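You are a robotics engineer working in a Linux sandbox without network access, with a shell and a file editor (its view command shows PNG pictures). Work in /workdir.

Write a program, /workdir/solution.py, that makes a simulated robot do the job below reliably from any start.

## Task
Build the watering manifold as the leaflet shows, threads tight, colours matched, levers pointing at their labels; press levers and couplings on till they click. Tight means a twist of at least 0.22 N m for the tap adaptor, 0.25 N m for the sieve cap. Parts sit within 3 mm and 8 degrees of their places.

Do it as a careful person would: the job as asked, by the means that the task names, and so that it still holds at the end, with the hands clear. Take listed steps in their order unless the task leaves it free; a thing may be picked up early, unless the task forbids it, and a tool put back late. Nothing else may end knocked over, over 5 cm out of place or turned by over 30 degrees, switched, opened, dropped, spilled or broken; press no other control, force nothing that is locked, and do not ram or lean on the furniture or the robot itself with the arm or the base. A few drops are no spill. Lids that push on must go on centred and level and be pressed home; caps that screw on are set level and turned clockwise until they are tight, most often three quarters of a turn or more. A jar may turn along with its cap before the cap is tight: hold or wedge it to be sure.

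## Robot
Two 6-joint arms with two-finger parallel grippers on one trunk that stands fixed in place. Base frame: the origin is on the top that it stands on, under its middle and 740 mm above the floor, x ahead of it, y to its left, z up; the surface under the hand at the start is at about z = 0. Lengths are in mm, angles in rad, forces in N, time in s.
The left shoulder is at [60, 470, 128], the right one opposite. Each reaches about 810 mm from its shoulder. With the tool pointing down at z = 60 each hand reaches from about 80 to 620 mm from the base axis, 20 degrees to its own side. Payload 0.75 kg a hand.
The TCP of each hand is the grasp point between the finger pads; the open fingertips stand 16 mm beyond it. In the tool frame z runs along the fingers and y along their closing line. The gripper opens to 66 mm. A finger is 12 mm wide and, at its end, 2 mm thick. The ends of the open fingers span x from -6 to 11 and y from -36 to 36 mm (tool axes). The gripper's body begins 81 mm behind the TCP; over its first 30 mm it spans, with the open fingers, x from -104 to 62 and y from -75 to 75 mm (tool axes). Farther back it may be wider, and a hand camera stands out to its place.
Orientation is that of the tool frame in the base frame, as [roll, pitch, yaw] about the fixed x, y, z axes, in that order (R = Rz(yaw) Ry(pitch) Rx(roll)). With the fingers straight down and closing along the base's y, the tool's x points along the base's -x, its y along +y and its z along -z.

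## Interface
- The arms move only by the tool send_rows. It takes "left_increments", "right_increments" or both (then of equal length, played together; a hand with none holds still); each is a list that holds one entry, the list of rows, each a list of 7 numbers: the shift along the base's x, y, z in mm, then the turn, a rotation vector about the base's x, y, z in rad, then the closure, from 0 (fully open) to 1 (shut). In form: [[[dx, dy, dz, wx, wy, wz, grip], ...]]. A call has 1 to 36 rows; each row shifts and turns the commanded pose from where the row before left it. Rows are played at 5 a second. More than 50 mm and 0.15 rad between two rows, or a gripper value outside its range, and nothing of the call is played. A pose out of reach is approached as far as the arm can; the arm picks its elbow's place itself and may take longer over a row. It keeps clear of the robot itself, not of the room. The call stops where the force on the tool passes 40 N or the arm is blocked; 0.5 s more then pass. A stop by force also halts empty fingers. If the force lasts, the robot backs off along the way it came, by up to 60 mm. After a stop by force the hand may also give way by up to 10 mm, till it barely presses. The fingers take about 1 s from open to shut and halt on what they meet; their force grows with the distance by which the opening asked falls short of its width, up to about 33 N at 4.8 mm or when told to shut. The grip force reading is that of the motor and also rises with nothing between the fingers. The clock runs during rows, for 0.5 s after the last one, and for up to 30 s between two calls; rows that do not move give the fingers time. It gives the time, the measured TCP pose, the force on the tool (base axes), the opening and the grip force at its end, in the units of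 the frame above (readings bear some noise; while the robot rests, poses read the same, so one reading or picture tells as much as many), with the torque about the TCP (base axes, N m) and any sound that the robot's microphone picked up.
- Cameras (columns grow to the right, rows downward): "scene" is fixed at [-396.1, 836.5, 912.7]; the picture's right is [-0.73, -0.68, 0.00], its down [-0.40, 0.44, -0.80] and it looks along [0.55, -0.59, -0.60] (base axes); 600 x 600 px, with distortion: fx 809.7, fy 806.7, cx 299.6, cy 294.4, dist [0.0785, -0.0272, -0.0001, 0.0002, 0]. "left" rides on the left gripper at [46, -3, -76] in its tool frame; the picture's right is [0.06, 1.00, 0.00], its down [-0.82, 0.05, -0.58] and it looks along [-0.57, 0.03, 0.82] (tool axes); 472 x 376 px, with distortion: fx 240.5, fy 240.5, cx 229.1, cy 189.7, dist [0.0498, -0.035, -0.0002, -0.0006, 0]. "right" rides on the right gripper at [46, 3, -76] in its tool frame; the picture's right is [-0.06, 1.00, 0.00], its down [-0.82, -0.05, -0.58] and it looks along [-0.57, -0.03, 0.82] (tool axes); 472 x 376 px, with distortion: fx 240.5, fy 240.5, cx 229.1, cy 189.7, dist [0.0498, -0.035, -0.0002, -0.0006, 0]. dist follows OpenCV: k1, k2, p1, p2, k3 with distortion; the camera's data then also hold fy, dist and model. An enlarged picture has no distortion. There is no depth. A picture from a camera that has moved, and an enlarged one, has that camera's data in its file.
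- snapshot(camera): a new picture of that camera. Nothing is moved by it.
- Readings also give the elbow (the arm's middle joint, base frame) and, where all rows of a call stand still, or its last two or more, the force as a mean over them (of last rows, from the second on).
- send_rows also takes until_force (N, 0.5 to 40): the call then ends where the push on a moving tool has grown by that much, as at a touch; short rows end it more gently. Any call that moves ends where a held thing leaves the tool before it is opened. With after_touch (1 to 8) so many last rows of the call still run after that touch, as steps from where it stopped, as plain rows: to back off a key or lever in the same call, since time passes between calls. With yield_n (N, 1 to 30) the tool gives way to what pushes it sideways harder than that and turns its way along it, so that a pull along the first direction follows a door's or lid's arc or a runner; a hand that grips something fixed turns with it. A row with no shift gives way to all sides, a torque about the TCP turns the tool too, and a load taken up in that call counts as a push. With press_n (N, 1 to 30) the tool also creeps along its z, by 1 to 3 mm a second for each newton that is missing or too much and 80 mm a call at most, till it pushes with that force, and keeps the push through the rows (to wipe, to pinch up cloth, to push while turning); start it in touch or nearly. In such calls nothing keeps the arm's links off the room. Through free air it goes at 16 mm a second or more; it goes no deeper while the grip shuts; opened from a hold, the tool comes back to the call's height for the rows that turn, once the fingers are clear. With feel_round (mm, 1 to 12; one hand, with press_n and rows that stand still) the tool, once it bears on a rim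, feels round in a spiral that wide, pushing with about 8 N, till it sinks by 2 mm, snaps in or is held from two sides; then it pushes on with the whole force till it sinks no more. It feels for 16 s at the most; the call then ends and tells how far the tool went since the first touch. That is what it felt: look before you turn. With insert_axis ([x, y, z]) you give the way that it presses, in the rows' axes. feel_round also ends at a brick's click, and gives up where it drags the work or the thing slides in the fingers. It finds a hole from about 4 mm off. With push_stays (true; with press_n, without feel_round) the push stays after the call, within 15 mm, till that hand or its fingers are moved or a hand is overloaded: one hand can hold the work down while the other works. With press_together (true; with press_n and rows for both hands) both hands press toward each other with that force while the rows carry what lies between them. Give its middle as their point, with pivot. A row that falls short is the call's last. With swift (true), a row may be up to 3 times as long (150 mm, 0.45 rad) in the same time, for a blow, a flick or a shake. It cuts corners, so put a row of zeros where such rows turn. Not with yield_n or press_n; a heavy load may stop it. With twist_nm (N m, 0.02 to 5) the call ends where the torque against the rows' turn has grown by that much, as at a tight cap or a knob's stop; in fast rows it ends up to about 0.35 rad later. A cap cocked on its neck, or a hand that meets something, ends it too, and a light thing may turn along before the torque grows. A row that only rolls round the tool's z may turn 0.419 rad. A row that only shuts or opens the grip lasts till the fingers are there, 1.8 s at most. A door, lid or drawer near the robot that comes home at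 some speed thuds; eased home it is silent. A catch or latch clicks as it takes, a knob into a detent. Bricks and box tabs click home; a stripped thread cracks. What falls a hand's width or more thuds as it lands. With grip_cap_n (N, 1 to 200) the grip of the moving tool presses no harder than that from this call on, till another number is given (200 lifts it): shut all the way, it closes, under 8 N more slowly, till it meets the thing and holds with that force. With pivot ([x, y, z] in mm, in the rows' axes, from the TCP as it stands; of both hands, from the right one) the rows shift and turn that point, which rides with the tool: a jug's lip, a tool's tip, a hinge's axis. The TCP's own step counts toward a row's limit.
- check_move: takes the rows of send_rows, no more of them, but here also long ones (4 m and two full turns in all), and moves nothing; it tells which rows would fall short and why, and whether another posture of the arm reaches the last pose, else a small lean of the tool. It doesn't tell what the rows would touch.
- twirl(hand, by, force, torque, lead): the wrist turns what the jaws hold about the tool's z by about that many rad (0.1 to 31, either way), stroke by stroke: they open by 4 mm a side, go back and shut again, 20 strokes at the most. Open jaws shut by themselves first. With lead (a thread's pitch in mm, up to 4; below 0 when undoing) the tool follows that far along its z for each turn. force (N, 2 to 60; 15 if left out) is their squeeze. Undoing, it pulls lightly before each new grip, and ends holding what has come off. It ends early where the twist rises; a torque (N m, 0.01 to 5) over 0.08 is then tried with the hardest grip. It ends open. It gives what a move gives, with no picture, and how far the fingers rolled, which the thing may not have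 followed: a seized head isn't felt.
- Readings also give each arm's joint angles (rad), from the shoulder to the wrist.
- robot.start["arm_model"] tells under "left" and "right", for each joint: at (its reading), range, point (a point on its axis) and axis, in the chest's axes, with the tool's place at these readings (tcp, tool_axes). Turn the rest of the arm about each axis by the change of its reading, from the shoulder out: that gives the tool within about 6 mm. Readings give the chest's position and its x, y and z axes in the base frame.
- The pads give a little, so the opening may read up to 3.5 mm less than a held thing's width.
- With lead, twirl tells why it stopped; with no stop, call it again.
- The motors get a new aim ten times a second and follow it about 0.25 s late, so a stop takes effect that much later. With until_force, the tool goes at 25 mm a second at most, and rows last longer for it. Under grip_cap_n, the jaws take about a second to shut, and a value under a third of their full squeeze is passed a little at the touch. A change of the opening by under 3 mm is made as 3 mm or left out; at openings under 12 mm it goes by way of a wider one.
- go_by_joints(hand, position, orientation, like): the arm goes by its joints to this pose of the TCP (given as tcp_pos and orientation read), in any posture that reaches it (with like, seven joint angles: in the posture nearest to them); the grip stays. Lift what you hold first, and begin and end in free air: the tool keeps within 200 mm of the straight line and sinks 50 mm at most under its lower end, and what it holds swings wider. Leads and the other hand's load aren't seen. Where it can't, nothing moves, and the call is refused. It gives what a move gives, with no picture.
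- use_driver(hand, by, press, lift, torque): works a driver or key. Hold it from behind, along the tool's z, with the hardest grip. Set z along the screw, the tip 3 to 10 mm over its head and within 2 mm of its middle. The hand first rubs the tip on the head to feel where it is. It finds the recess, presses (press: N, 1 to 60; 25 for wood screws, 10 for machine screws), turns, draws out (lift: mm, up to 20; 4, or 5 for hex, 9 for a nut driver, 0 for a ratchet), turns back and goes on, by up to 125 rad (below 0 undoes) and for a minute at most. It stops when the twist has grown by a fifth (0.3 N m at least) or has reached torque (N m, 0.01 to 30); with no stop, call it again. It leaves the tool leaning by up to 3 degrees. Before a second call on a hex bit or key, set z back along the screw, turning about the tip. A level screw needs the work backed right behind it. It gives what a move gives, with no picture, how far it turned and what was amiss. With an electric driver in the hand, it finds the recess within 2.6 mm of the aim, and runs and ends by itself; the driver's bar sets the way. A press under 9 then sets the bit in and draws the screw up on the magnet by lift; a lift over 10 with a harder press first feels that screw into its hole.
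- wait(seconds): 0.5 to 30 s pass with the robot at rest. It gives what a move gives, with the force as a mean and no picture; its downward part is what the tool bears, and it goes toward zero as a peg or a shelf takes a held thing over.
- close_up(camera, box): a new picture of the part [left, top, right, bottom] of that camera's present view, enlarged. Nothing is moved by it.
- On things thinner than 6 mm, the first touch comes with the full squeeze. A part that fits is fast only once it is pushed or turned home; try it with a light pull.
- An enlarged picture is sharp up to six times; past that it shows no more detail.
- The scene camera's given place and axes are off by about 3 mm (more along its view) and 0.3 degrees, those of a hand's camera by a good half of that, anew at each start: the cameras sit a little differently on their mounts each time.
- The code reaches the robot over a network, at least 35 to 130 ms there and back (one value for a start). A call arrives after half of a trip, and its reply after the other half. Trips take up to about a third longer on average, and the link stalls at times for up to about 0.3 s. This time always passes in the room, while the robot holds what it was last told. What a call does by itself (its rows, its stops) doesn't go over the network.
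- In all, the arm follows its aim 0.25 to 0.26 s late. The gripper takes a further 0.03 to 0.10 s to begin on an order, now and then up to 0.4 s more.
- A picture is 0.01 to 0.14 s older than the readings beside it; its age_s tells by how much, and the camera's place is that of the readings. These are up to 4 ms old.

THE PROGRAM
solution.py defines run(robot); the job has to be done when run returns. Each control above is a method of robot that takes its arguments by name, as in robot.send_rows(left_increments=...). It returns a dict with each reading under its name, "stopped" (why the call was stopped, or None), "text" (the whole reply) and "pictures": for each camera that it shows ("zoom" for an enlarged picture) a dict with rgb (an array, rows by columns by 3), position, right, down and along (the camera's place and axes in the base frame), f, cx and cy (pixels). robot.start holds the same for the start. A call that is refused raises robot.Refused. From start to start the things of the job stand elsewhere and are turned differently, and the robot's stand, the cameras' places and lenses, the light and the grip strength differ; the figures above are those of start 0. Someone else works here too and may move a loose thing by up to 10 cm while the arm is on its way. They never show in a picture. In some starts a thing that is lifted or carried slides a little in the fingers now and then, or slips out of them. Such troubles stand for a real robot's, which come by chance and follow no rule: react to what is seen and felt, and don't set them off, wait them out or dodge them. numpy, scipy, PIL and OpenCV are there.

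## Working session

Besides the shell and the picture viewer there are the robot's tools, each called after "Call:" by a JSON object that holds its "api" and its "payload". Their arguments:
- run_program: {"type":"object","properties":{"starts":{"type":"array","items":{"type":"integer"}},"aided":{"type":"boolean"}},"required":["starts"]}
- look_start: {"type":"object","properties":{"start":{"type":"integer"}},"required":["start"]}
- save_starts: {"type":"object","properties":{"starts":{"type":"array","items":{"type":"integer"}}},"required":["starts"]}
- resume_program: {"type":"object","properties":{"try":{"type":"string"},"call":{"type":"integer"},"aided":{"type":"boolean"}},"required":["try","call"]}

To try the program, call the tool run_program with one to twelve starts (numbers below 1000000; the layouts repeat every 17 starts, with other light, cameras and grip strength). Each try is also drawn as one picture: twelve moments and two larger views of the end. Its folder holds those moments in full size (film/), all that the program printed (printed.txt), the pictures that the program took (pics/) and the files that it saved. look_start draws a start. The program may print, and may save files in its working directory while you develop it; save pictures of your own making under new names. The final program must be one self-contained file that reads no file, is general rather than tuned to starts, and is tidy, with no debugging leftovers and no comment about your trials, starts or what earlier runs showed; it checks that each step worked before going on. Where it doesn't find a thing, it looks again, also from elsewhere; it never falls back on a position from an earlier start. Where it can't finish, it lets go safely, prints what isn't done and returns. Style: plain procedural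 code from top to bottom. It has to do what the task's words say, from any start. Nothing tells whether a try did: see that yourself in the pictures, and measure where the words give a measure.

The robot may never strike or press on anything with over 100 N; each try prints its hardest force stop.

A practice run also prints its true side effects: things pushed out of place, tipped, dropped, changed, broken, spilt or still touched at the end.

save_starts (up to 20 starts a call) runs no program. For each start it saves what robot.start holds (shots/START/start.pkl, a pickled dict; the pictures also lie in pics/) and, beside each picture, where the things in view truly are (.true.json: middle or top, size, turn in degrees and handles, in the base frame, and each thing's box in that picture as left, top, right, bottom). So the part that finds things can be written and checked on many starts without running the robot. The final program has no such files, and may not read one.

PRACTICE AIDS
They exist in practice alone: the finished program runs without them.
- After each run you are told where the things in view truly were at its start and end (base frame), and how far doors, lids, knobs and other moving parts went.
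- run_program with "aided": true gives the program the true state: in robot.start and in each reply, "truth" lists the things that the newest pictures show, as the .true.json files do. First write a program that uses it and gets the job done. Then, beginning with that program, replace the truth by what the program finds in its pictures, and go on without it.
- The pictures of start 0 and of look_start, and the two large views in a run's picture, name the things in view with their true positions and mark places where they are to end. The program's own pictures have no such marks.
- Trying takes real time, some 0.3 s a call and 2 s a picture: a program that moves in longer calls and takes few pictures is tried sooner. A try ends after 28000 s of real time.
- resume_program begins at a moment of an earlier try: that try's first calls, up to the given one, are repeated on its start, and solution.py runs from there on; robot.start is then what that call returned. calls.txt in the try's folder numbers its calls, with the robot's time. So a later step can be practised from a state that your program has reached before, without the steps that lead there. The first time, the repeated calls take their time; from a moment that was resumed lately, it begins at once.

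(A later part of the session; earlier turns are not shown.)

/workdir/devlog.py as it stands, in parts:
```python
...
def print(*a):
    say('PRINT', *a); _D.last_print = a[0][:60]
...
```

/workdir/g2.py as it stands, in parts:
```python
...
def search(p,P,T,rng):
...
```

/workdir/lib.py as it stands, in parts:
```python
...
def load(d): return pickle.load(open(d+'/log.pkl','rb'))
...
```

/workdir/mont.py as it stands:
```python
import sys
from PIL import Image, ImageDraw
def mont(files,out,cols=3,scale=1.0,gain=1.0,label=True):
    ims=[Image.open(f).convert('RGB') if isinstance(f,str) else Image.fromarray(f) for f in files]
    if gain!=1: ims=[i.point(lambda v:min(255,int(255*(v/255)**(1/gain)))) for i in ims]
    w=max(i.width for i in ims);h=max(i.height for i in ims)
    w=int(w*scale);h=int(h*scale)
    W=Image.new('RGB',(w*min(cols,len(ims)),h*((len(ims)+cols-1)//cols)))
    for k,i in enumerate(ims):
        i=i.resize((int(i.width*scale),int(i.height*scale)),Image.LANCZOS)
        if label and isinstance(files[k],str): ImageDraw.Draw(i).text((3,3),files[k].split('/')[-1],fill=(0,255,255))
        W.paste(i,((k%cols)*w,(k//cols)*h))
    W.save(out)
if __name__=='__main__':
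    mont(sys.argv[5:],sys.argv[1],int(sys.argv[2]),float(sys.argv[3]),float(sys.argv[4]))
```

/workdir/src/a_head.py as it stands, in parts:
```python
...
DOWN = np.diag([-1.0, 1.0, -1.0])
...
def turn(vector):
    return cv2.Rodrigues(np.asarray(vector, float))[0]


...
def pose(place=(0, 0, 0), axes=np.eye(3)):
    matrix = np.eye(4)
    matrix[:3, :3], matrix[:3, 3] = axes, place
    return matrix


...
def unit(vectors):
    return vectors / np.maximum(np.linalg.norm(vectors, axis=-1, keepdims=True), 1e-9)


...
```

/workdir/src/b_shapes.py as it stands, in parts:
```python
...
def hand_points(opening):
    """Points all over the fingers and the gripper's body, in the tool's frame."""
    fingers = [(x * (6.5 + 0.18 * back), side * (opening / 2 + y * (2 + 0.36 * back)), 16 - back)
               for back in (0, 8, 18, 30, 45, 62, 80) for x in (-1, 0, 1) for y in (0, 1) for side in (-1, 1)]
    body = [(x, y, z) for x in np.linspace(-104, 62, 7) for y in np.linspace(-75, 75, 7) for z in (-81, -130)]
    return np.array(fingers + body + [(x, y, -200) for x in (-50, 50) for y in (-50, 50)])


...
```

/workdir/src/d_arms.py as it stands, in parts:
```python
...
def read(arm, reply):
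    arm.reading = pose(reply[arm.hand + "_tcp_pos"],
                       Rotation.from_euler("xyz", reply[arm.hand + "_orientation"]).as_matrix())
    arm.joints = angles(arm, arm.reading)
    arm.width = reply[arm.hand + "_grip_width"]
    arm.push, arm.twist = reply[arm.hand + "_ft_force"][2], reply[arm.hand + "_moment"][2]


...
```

Call:
{"api": "run_program", "payload": {"starts": [0,1,2,3,4]}}

```text
start 0: the program ran to its end; ended at 363 s after 363 calls; force stops 0; side effects: none; picture: runs/018_start0/film.png
truly, at the start (base frame, mm): check valve middle [208.0, -115.0, 12.0], turned -118.0 degrees; check valve middle [193.0, 93.0, 12.0], turned -173.0 degrees; check valve middle [432.0, 262.0, 12.0], turned 110.0 degrees; check valve middle [432.0, 36.0, 12.0], turned -167.0 degrees; mesh sieve middle [377.0, 409.0, 23.0], turned 146.0 degrees; tap adaptor middle [210.0, -54.0, 22.0], turned 45.0 degrees; red hose coupling middle [428.0, -88.0, 15.0], turned 149.0 degrees; red tap lever middle [479.0, -344.0, 8.0], turned 122.0 degrees; tap adaptor middle [430.0, 190.0, 22.0], turned 44.0 degrees; yellow hose coupling middle [279.0, -493.0, 15.0], turned -122.0 degrees; yellow tap lever middle [393.0, -309.0, 8.0], turned -52.0 degrees; tap adaptor middle [597.0, 255.0, 22.0], turned 50.0 degrees; blue hose coupling middle [456.0, -257.0, 15.0], turned -100.0 degrees; blue tap lever middle [436.0, -497.0, 8.0], turned 25.0 degrees; tap adaptor middle [196.0, 397.0, 22.0], turned 156.0 degrees; orange hose coupling middle [447.0, -163.0, 15.0], turned 153.0 degrees
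truly, at the end (base frame, mm): check valve middle [208.0, -115.0, 12.0], turned -118.0 degrees; check valve middle [193.0, 93.0, 12.0], turned -173.0 degrees; check valve middle [432.0, 262.0, 12.0], turned 110.0 degrees; check valve middle [432.0, 36.0, 12.0], turned -167.0 degrees; mesh sieve middle [377.0, 409.0, 23.0], turned 146.0 degrees; tap adaptor middle [210.0, -54.0, 22.0], turned 45.0 degrees; red hose coupling middle [428.0, -88.0, 15.0], turned 149.0 degrees; red tap lever middle [479.0, -344.0, 8.0], turned 122.0 degrees; tap adaptor middle [430.0, 190.0, 22.0], turned 44.0 degrees; yellow hose coupling middle [279.0, -493.0, 15.0], turned -122.0 degrees; yellow tap lever middle [393.0, -309.0, 8.0], turned -52.0 degrees; tap adaptor middle [597.0, 255.0, 22.0], turned 50.0 degrees; blue hose coupling middle [456.0, -257.0, 15.0], turned -100.0 degrees; blue tap lever middle [436.0, -497.0, 8.0], turned 25.0 degrees; tap adaptor middle [196.0, 397.0, 22.0], turned 156.0 degrees; orange hose coupling middle [447.0, -163.0, 15.0], turned 153.0 degrees

start 1: the program ran to its end; ended at 376 s after 370 calls; force stops 0; side effects: none; picture: runs/018_start1/film.png
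truly, at the start (base frame, mm): check valve middle [369.0, 229.0, 12.0], turned -31.0 degrees; check valve middle [192.0, 24.0, 12.0], turned -163.0 degrees; check valve middle [455.0, 404.0, 12.0], turned -57.0 degrees; check valve middle [281.0, 317.0, 12.0], turned 11.0 degrees; mesh sieve middle [142.0, 64.0, 23.0], turned -137.0 degrees; tap adaptor middle [467.0, 264.0, 22.0], turned 161.0 degrees; red hose coupling middle [439.0, -212.0, 15.0], turned -65.0 degrees; red tap lever middle [160.0, -338.0, 8.0], turned -75.0 degrees; tap adaptor middle [170.0, 374.0, 22.0], turned 11.0 degrees; yellow hose coupling middle [140.0, -267.0, 15.0], turned -31.0 degrees; yellow tap lever middle [410.0, -281.0, 8.0], turned -79.0 degrees; tap adaptor middle [123.0, 181.0, 22.0], turned 40.0 degrees; blue hose coupling middle [283.0, -514.0, 15.0], turned -81.0 degrees; blue tap lever middle [433.0, -493.0, 8.0], turned -170.0 degrees; tap adaptor middle [434.0, -106.0, 22.0], turned -96.0 degrees; orange hose coupling middle [360.0, -355.0, 15.0], turned -174.0 degrees
truly, at the end (base frame, mm): check valve middle [369.0, 229.0, 12.0], turned -31.0 degrees; check valve middle [192.0, 24.0, 12.0], turned -163.0 degrees; check valve middle [455.0, 404.0, 12.0], turned -57.0 degrees; check valve middle [281.0, 317.0, 12.0], turned 11.0 degrees; mesh sieve middle [142.0, 64.0, 23.0], turned -137.0 degrees; tap adaptor middle [467.0, 264.0, 22.0], turned 161.0 degrees; red hose coupling middle [439.0, -212.0, 15.0], turned -65.0 degrees; red tap lever middle [160.0, -338.0, 8.0], turned -75.0 degrees; tap adaptor middle [170.0, 374.0, 22.0], turned 11.0 degrees; yellow hose coupling middle [140.0, -267.0, 15.0], turned -31.0 degrees; yellow tap lever middle [410.0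, -281.0, 8.0], turned -79.0 degrees; tap adaptor middle [123.0, 181.0, 22.0], turned 40.0 degrees; blue hose coupling middle [283.0, -514.0, 15.0], turned -81.0 degrees; blue tap lever middle [433.0, -493.0, 8.0], turned -170.0 degrees; tap adaptor middle [434.0, -106.0, 22.0], turned -96.0 degrees; orange hose coupling middle [360.0, -355.0, 15.0], turned -174.0 degrees

start 2: the program ran to its end; ended at 399 s after 393 calls; force stops 0; side effects: none; picture: runs/018_start2/film.png
truly, at the start (base frame, mm): check valve middle [140.0, -173.0, 12.0], turned 70.0 degrees; check valve middle [79.0, -163.0, 12.0], turned 90.0 degrees; check valve middle [330.0, 304.0, 12.0], turned -9.0 degrees; check valve middle [308.0, 159.0, 12.0], turned -52.0 degrees; mesh sieve middle [464.0, 167.0, 23.0], turned -96.0 degrees; tap adaptor middle [391.0, -145.0, 22.0], turned -36.0 degrees; red hose coupling middle [295.0, -461.0, 15.0], turned 54.0 degrees; red tap lever middle [214.0, -464.0, 8.0], turned 102.0 degrees; tap adaptor middle [539.0, 176.0, 22.0], turned 153.0 degrees; yellow hose coupling middle [374.0, -642.0, 15.0], turned 93.0 degrees; yellow tap lever middle [24.0, -327.0, 8.0], turned -121.0 degrees; tap adaptor middle [130.0, 258.0, 22.0], turned -78.0 degrees; blue hose coupling middle [260.0, -558.0, 15.0], turned 114.0 degrees; blue tap lever middle [252.0, -642.0, 8.0], turned -168.0 degrees; tap adaptor middle [268.0, 100.0, 22.0], turned 55.0 degrees; orange hose coupling middle [384.0, -264.0, 15.0], turned 180.0 degrees
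truly, at the end (base frame, mm): check valve middle [140.0, -173.0, 12.0], turned 70.0 degrees; check valve middle [79.0, -163.0, 12.0], turned 90.0 degrees; check valve middle [330.0, 304.0, 12.0], turned -9.0 degrees; check valve middle [308.0, 159.0, 12.0], turned -52.0 degrees; mesh sieve middle [464.0, 167.0, 23.0], turned -96.0 degrees; tap adaptor middle [391.0, -145.0, 22.0], turned -36.0 degrees; red hose coupling middle [295.0, -461.0, 15.0], turned 54.0 degrees; red tap lever middle [214.0, -464.0, 8.0], turned 102.0 degrees; tap adaptor middle [539.0, 176.0, 22.0], turned 153.0 degrees; yellow hose coupling middle [374.0, -642.0, 15.0], turned 93.0 degrees; yellow tap lever middle [24.0, -327.0, 8.0], turned -121.0 degrees; tap adaptor middle [130.0, 258.0, 22.0], turned -78.0 degrees; blue hose coupling middle [260.0, -558.0, 15.0], turned 114.0 degrees; blue tap lever middle [252.0, -642.0, 8.0], turned -168.0 degrees; tap adaptor middle [268.0, 100.0, 22.0], turned 55.0 degrees; orange hose coupling middle [384.0, -264.0, 15.0], turned 180.0 degrees

start 3: the program ran to its end; ended at 341 s after 339 calls; force stops 0; side effects: none; picture: runs/018_start3/film.png
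truly, at the start (base frame, mm): check valve middle [414.0, -70.0, 12.0], turned 90.0 degrees; check valve middle [105.0, 40.0, 12.0], turned -47.0 degrees; check valve middle [321.0, 274.0, 12.0], turned -145.0 degrees; check valve middle [139.0, -31.0, 12.0], turned 24.0 degrees; mesh sieve middle [221.0, 305.0, 23.0], turned 113.0 degrees; tap adaptor middle [111.0, -104.0, 22.0], turned -79.0 degrees; red hose coupling middle [127.0, -294.0, 15.0], turned -104.0 degrees; red tap lever middle [280.0, -384.0, 8.0], turned 17.0 degrees; tap adaptor middle [68.0, 311.0, 22.0], turned -177.0 degrees; yellow hose coupling middle [389.0, -238.0, 15.0], turned -65.0 degrees; yellow tap lever middle [254.0, -314.0, 8.0], turned -165.0 degrees; tap adaptor middle [500.0, 283.0, 22.0], turned 31.0 degrees; blue hose coupling middle [398.0, -160.0, 15.0], turned 167.0 degrees; tap adaptor middle [36.0, 105.0, 22.0], turned 157.0 degrees; orange hose coupling middle [369.0, -347.0, 15.0], turned 29.0 degrees; orange tap lever middle [283.0, -448.0, 8.0], turned 107.0 degrees
truly, at the end (base frame, mm): check valve middle [414.0, -70.0, 12.0], turned 90.0 degrees; check valve middle [105.0, 40.0, 12.0], turned -47.0 degrees; check valve middle [321.0, 274.0, 12.0], turned -145.0 degrees; check valve middle [139.0, -31.0, 12.0], turned 24.0 degrees; mesh sieve middle [221.0, 305.0, 23.0], turned 113.0 degrees; tap adaptor middle [111.0, -104.0, 22.0], turned -79.0 degrees; red hose coupling middle [127.0, -294.0, 15.0], turned -104.0 degrees; red tap lever middle [280.0, -384.0, 8.0], turned 17.0 degrees; tap adaptor middle [68.0, 311.0, 22.0], turned -177.0 degrees; yellow hose coupling middle [389.0, -238.0, 15.0], turned -65.0 degrees; yellow tap lever middle [254.0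, -314.0, 8.0], turned -165.0 degrees; tap adaptor middle [500.0, 283.0, 22.0], turned 31.0 degrees; blue hose coupling middle [398.0, -160.0, 15.0], turned 167.0 degrees; tap adaptor middle [36.0, 105.0, 22.0], turned 157.0 degrees; orange hose coupling middle [369.0, -347.0, 15.0], turned 29.0 degrees; orange tap lever middle [283.0, -448.0, 8.0], turned 107.0 degrees

start 4: the program ran to its end; ended at 337 s after 339 calls; force stops 0; side effects: none; picture: runs/018_start4/film.png
truly, at the start (base frame, mm): check valve middle [261.0, 228.0, 12.0], turned -57.0 degrees; check valve middle [141.0, 261.0, 12.0], turned -3.0 degrees; check valve middle [263.0, 325.0, 12.0], turned 95.0 degrees; check valve middle [443.0, 398.0, 12.0], turned 73.0 degrees; mesh sieve middle [377.0, 147.0, 23.0], turned -155.0 degrees; tap adaptor middle [178.0, 369.0, 22.0], turned -166.0 degrees; red hose coupling middle [384.0, -397.0, 15.0], turned -173.0 degrees; red tap lever middle [284.0, -451.0, 8.0], turned 54.0 degrees; tap adaptor middle [339.0, 278.0, 22.0], turned -43.0 degrees; yellow hose coupling middle [85.0, -252.0, 15.0], turned 8.0 degrees; yellow tap lever middle [248.0, -375.0, 8.0], turned 10.0 degrees; tap adaptor middle [130.0, 195.0, 22.0], turned 139.0 degrees; blue hose coupling middle [322.0, -330.0, 15.0], turned -67.0 degrees; blue tap lever middle [315.0, -552.0, 8.0], turned 116.0 degrees; tap adaptor middle [478.0, 159.0, 22.0], turned 140.0 degrees; orange hose coupling middle [160.0, -115.0, 15.0], turned -82.0 degrees
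truly, at the end (base frame, mm): check valve middle [261.0, 228.0, 12.0], turned -57.0 degrees; check valve middle [141.0, 261.0, 12.0], turned -3.0 degrees; check valve middle [263.0, 325.0, 12.0], turned 95.0 degrees; check valve middle [443.0, 398.0, 12.0], turned 73.0 degrees; mesh sieve middle [377.0, 147.0, 23.0], turned -155.0 degrees; tap adaptor middle [178.0, 369.0, 22.0], turned -166.0 degrees; red hose coupling middle [384.0, -397.0, 15.0], turned -173.0 degrees; red tap lever middle [284.0, -451.0, 8.0], turned 54.0 degrees; tap adaptor middle [339.0, 278.0, 22.0], turned -43.0 degrees; yellow hose coupling middle [85.0, -252.0, 15.0], turned 8.0 degrees; yellow tap lever middle [248.0, -375.0, 8.0], turned 10.0 degrees; tap adaptor middle [130.0, 195.0, 22.0], turned 139.0 degrees; blue hose coupling middle [322.0, -330.0, 15.0], turned -67.0 degrees; blue tap lever middle [315.0, -552.0, 8.0], turned 116.0 degrees; tap adaptor middle [478.0, 159.0, 22.0], turned 140.0 degrees; orange hose coupling middle [160.0, -115.0, 15.0], turned -82.0 degrees
```

```bash
cd /workdir && cat runs/018_start*/say.txt | cut -c1-200
```

```text
[124 127s] 0 (358, 5, 140) mean [-0.09  0.12 -1.31] std [0.87 0.53 1.76] lateral rms 1.03 max 2.38 calls 6.6
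[231 233s] 0 (340, 80, 140) mean [-0.04  0.08  0.08] std [0.72 0.64 1.29] lateral rms 0.97 max 1.61 calls 5.6
[363 363s] 0 (300, 180, 140) mean [0.3  0.05 0.35] std [0.87 0.56 0.98] lateral rms 1.08 max 2.45 calls 7.4
[363 363s] end; cpu 2
[126 132s] 1 (358, 5, 140) mean [-0.41  0.2  -0.21] std [0.71 0.71 3.01] lateral rms 1.10 max 2.08 calls 6.8
[261 266s] 1 (340, 80, 140) mean [-0.03  0.15  0.08] std [0.6  0.66 1.17] lateral rms 0.91 max 1.89 calls 7.6
[370 376s] 1 (300, 180, 140) mean [ 0.14  0.05 -0.2 ] std [0.5  0.45 0.78] lateral rms 0.69 max 1.23 calls 5.8
[370 376s] end; cpu 2
[140 145s] 2 (358, 5, 140) mean [ 0.06 -0.08  0.5 ] std [0.67 0.47 1.68] lateral rms 0.82 max 1.82 calls 7.8
[268 274s] 2 (340, 80, 140) mean [-0.07 -0.08 -0.38] std [0.47 0.4  1.28] lateral rms 0.62 max 1.04 calls 7.1
[393 399s] 2 (300, 180, 140) mean [ 0.09  0.05 -0.51] std [0.56 0.48 0.84] lateral rms 0.74 max 1.87 calls 6.9
[393 399s] end; cpu 2
[115 119s] 3 (358, 5, 140) mean [-0.28 -0.    0.08] std [0.52 0.45 1.24] lateral rms 0.75 max 1.58 calls 6.0
[227 230s] 3 (340, 80, 140) mean [-0.31  0.1  -0.83] std [0.55 0.4  1.34] lateral rms 0.75 max 2.02 calls 6.0
[339 341s] 3 (300, 180, 140) mean [-0.5   0.1  -0.76] std [0.54 0.43 1.06] lateral rms 0.86 max 2.06 calls 6.0
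[339 341s] end; cpu 1
[115 118s] 4 (358, 5, 140) mean [-0.37 -0.12 -1.15] std [0.53 0.69 1.53] lateral rms 0.96 max 2.31 calls 6.0
[227 228s] 4 (340, 80, 140) mean [-0.4   0.04 -1.04] std [0.37 0.55 1.26] lateral rms 0.77 max 1.65 calls 6.0
[339 337s] 4 (300, 180, 140) mean [-0.26 -0.18 -0.7 ] std [0.56 0.45 0.89] lateral rms 0.78 max 1.46 calls 6.0
[339 337s] end; cpu 1
```

```bash
cd /workdir && export OMP_NUM_THREADS=1; cat > t6.py <<'E'
from lib import *
o=pickle.load(open('runs/016_start0/exp.pkl','rb'))
D=[]
for z,lr,lt,yaw,az,t in o['check']:
    m=re.search(r'\(row (\d+): ([^;]*);',t)
    if m and 'body' in m[2] and int(m[1])>1:
        r=300-6*(int(m[1])-2)+3
        D.append((pose((r,0,z),turn(-Y*lr)@turn(X*lt)@turn(Z*yaw)@DOWN),z,lr,lt,yaw))
T=np.array([d[0] for d in D])
def dist(p,h):
    P=T[:,:3,:3]@p+T[:,:3,3];P[:,2]=np.maximum(P[:,2]-h,0);return np.linalg.norm(P,axis=1)
def res(v):
    a,x,d,h,R,x2,d2,R2=v
    return np.min([dist(np.array([x,a,-d]),h)-R,dist(np.array([x,-a,-d]),h)-R,dist(np.array([x2,0,-d2]),h)-R2],0)
for v0 in ([60,0,100,130,115,0,100,130],[70,-10,90,128,100,40,80,90]):
    s=least_squares(res,v0);r=res(s.x);print(s.x.round(1),r.std().round(1),r.min().round(1),r.max().round(1))
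print([(D[i][1:],round(r[i])) for i in np.argsort(-r)[:8]])
E
python3 t6.py
```

```text
[ 31.7   0.8  31.5   8.7 156.1 -13.8 111.6 208.5] 7.2 -23.8 17.2
[ 22.9  -6.4  74.7  21.7 179.1  87.6  81.8 102.3] 8.9 -22.6 33.8
[((45, 0.66, 0, np.float64(2.5)), 34), ((25, 0.5, 0, np.float64(2.5)), 33), ((110, 0, 0.5, np.float64(-0.5)), 22), ((110, 0, 0.5, np.float64(0.0)), 22), ((110, -0.25, 0, np.float64(-1.0)), 19), ((45, -0.25, 0, np.float64(1.0)), 17), ((110, 0, 0.5, np.float64(2.0)), 17), ((25, 0.66, 0, np.float64(-2.5)), 16)]
```

```bash
cd /workdir && export OMP_NUM_THREADS=1; cat >> t6.py <<'E'
H=hand_points(66)
P=np.einsum('nij,kj->nki',T[:,:3,:3],H)+T[:,None,:3,3]
rad=np.linalg.norm(P[...,:2],axis=2);zz=P[...,2]
def res2(v):
    R,h,s,R2,h2=v
    return np.minimum(np.maximum(rad-R+s*zz,zz-h).min(1),np.maximum(rad-R2,zz-h2).min(1))
for v0 in ([130,70,0,50,150],[135,100,.3,60,200],[135,120,.6,30,150]):
    s=least_squares(res2,v0,loss='soft_l1',f_scale=3,diff_step=1e-2);r=res2(s.x);print(s.x.round(2),r.std().round(1),r.min().round(1),r.max().round(1))
import collections
G=collections.defaultdict(list)
for d,x in zip(D,r): G[d[1:4]].append(int(round(x)))
for k,v in G.items(): print(k,v)
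E
python3 t6.py | tail -n +4
```

```text
[  6.2   73.26  -1.76  68.43 111.92] 6.1 -35.6 20.1
[-74.51  89.56  -2.3   77.52  48.38] 4.7 -17.8 19.8
[-47.37  89.64  -1.98  -6.13 193.07] 4.9 -17.9 19.7
(25, 0, 0) [-1, -1, -1, -1, -1, -1, -1, -1, -1, -1, -1, -1, -1, -1, -1, -1, -1, -1, -1, -1, -1, -1, -1, -1, -1, -1, -1, -1, -1, -1]
(25, 0.25, 0) [-6, -1, -10, -9, -1, -9, -10, -1, -11, -18]
(25, 0.5, 0) [-4, 11, 3, 6, 20, 6, 3, 11, -4, -12]
(25, -0.25, 0) [0, 2, 3, 5, 3, 6, 3, 2, 0, 3]
(25, 0, 0.5) [-5, -1, 1, -11, -6, 3, -1, -1, 1]
(25, 0, 0.9) [-5, 7, -5, -8, 3, -3, -5, -5]
(25, 0.66, 0) [-4, -10, 0, -17]
(45, 0, 0) [1, 1, 1, 1, 1, 1, 1, 1, 1, 1, 1, 1, 1, 1, 1, 1, 1, 1, 1, 1, 1, 1, 1, 1, 1, 1, 1, 1, 1, 1]
(45, 0.25, 0) [1, 1, 1, 5, 2, 5, 1, 1, 1, 2]
(45, 0.5, 0) [8, 7, -8, -12, -3, -17, 2, 7, 2, -3]
(45, -0.25, 0) [-2, -1, -4, -3, 4, 7, 1, -4, -2, -6]
(45, 0, 0.5) [-4, -1, 3, 2, -2, -1, 3, -2, -1]
(45, 0, 0.9) [-5, -3, -3, -5, 4, 0, -3, -1]
(45, 0.66, 0) [-10, 9, -1, 3, 15, 3, -1, 9, -10, -11]
(110, 0, 0) [4, 4, 4, 4, 4, 4, 4, 4, 4, 4, 4, 4, 4, 4, 4, 4, 4]
(110, 0.25, 0) [-4, -4, -3, -1, -3, -4, -4, -2]
(110, 0.5, 0) [-5, -3, -4, -4, 3, -2, -4, -3, -5, -1]
(110, -0.25, 0) [3, -1, 3, 3]
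(110, 0, 0.5) [3, 2, -5, -4, -2, -2, 2, 4, -3]
(110, 0, 0.9) [5, 3, -4, -3, -4, -5, 7, 7, -3]
(110, 0.66, 0) [-4, -4, -3, -2, 4, -1, -3, -4, -4, 6]
```

```bash
cd /workdir && export OMP_NUM_THREADS=1; python3 - <<'E'
from lib import *
src=open('t6.py').read()
exec(src[src.index('o=pickle'):src.index('def dist')])
H=hand_points(66)
P=np.einsum('nij,kj->nki',T[:,:3,:3],H)+T[:,None,:3,3]
rad=np.linalg.norm(P[...,:2],axis=2);zz=P[...,2]
best=[]
for R0 in range(120,150,4):
  for h1 in range(20,100,10):
    for R1 in range(20,130,10):
      for h2 in range(h1+20,200,20):
        n=unit(np.array([h2-h1,R0-R1],float))
        g=np.maximum(np.maximum(rad-R0,(rad-R0)*n[0]+(zz-h1)*n[1]),zz-h2).min(1)
        best.append((np.abs(g).mean(),R0,h1,R1,h2,g))
best.sort(key=lambda b:b[0])
for b in best[:5]: print(b[:5],b[5].min().round(),b[5].max().round())
import collections
G=collections.defaultdict(list)
for d,x in zip(D,best[0][5]): G[d[1:4]].append(int(round(x)))
for k,v in G.items(): print(k,v[-11:])
E
```

```text
(np.float64(5.7030529922571525), 120, 30, 120, 90) -41.0 20.0
(np.float64(5.7030529922571525), 120, 50, 120, 90) -41.0 20.0
(np.float64(5.7030529922571525), 120, 70, 120, 90) -41.0 20.0
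(np.float64(6.036820862355205), 124, 30, 120, 90) -41.0 20.0
(np.float64(6.164095563281988), 120, 80, 50, 100) -44.0 20.0
(25, 0, 0) [-1, -1, -1, -1, -7, -2, -1, -2, 2, -1, 2]
(25, 0.25, 0) [-14, 0, -10, -9, -2, -9, -10, 0, -14, -18]
(25, 0.5, 0) [-9, 6, -24, -19, 0, -35, -18, 6, -9, -16]
(25, -0.25, 0) [-1, 1, 1, -2, 3, 10, 1, 1, -1, -3]
(25, 0, 0.5) [-12, -1, -5, -11, -6, 2, -2, -4, -9]
(25, 0, 0.9) [-11, -7, -15, -20, -9, -4, -17, -5]
(25, 0.66, 0) [-41, -26, 0, -21]
(45, 0, 0) [1, 1, 1, 1, -1, 1, 1, -1, 2, 1, 2]
(45, 0.25, 0) [1, 1, 1, 0, 3, 5, 1, 1, 1, -2]
(45, 0.5, 0) [-14, 0, -20, -17, -4, -17, -20, 0, -20, -35]
(45, -0.25, 0) [1, 2, -2, -8, 3, 4, 4, -4, 1, -7]
(45, 0, 0.5) [-4, 2, -1, -6, 1, 3, 0, -3, -5]
(45, 0, 0.9) [-8, -4, -9, -20, -4, -1, -4, -2]
(45, 0.66, 0) [-11, 8, -20, -16, 0, -27, -14, 8, -11, -21]
(110, 0, 0) [4, 4, 4, 4, 4, 4, 4, 4, 4, 4, 4]
(110, 0.25, 0) [-4, -4, -4, -1, -4, -4, -4, -2]
(110, 0.5, 0) [-5, -3, -4, -5, 3, 0, -4, -3, -7, 6]
(110, -0.25, 0) [13, 7, 13, 9]
(110, 0, 0.5) [10, 2, -6, -6, -2, -3, 12, 4, -4]
(110, 0, 0.9) [6, 3, -2, -4, -5, -5, 20, 7, -3]
(110, 0.66, 0) [-4, -1, -3, -2, 12, -2, -3, -1, -1, 5]
```

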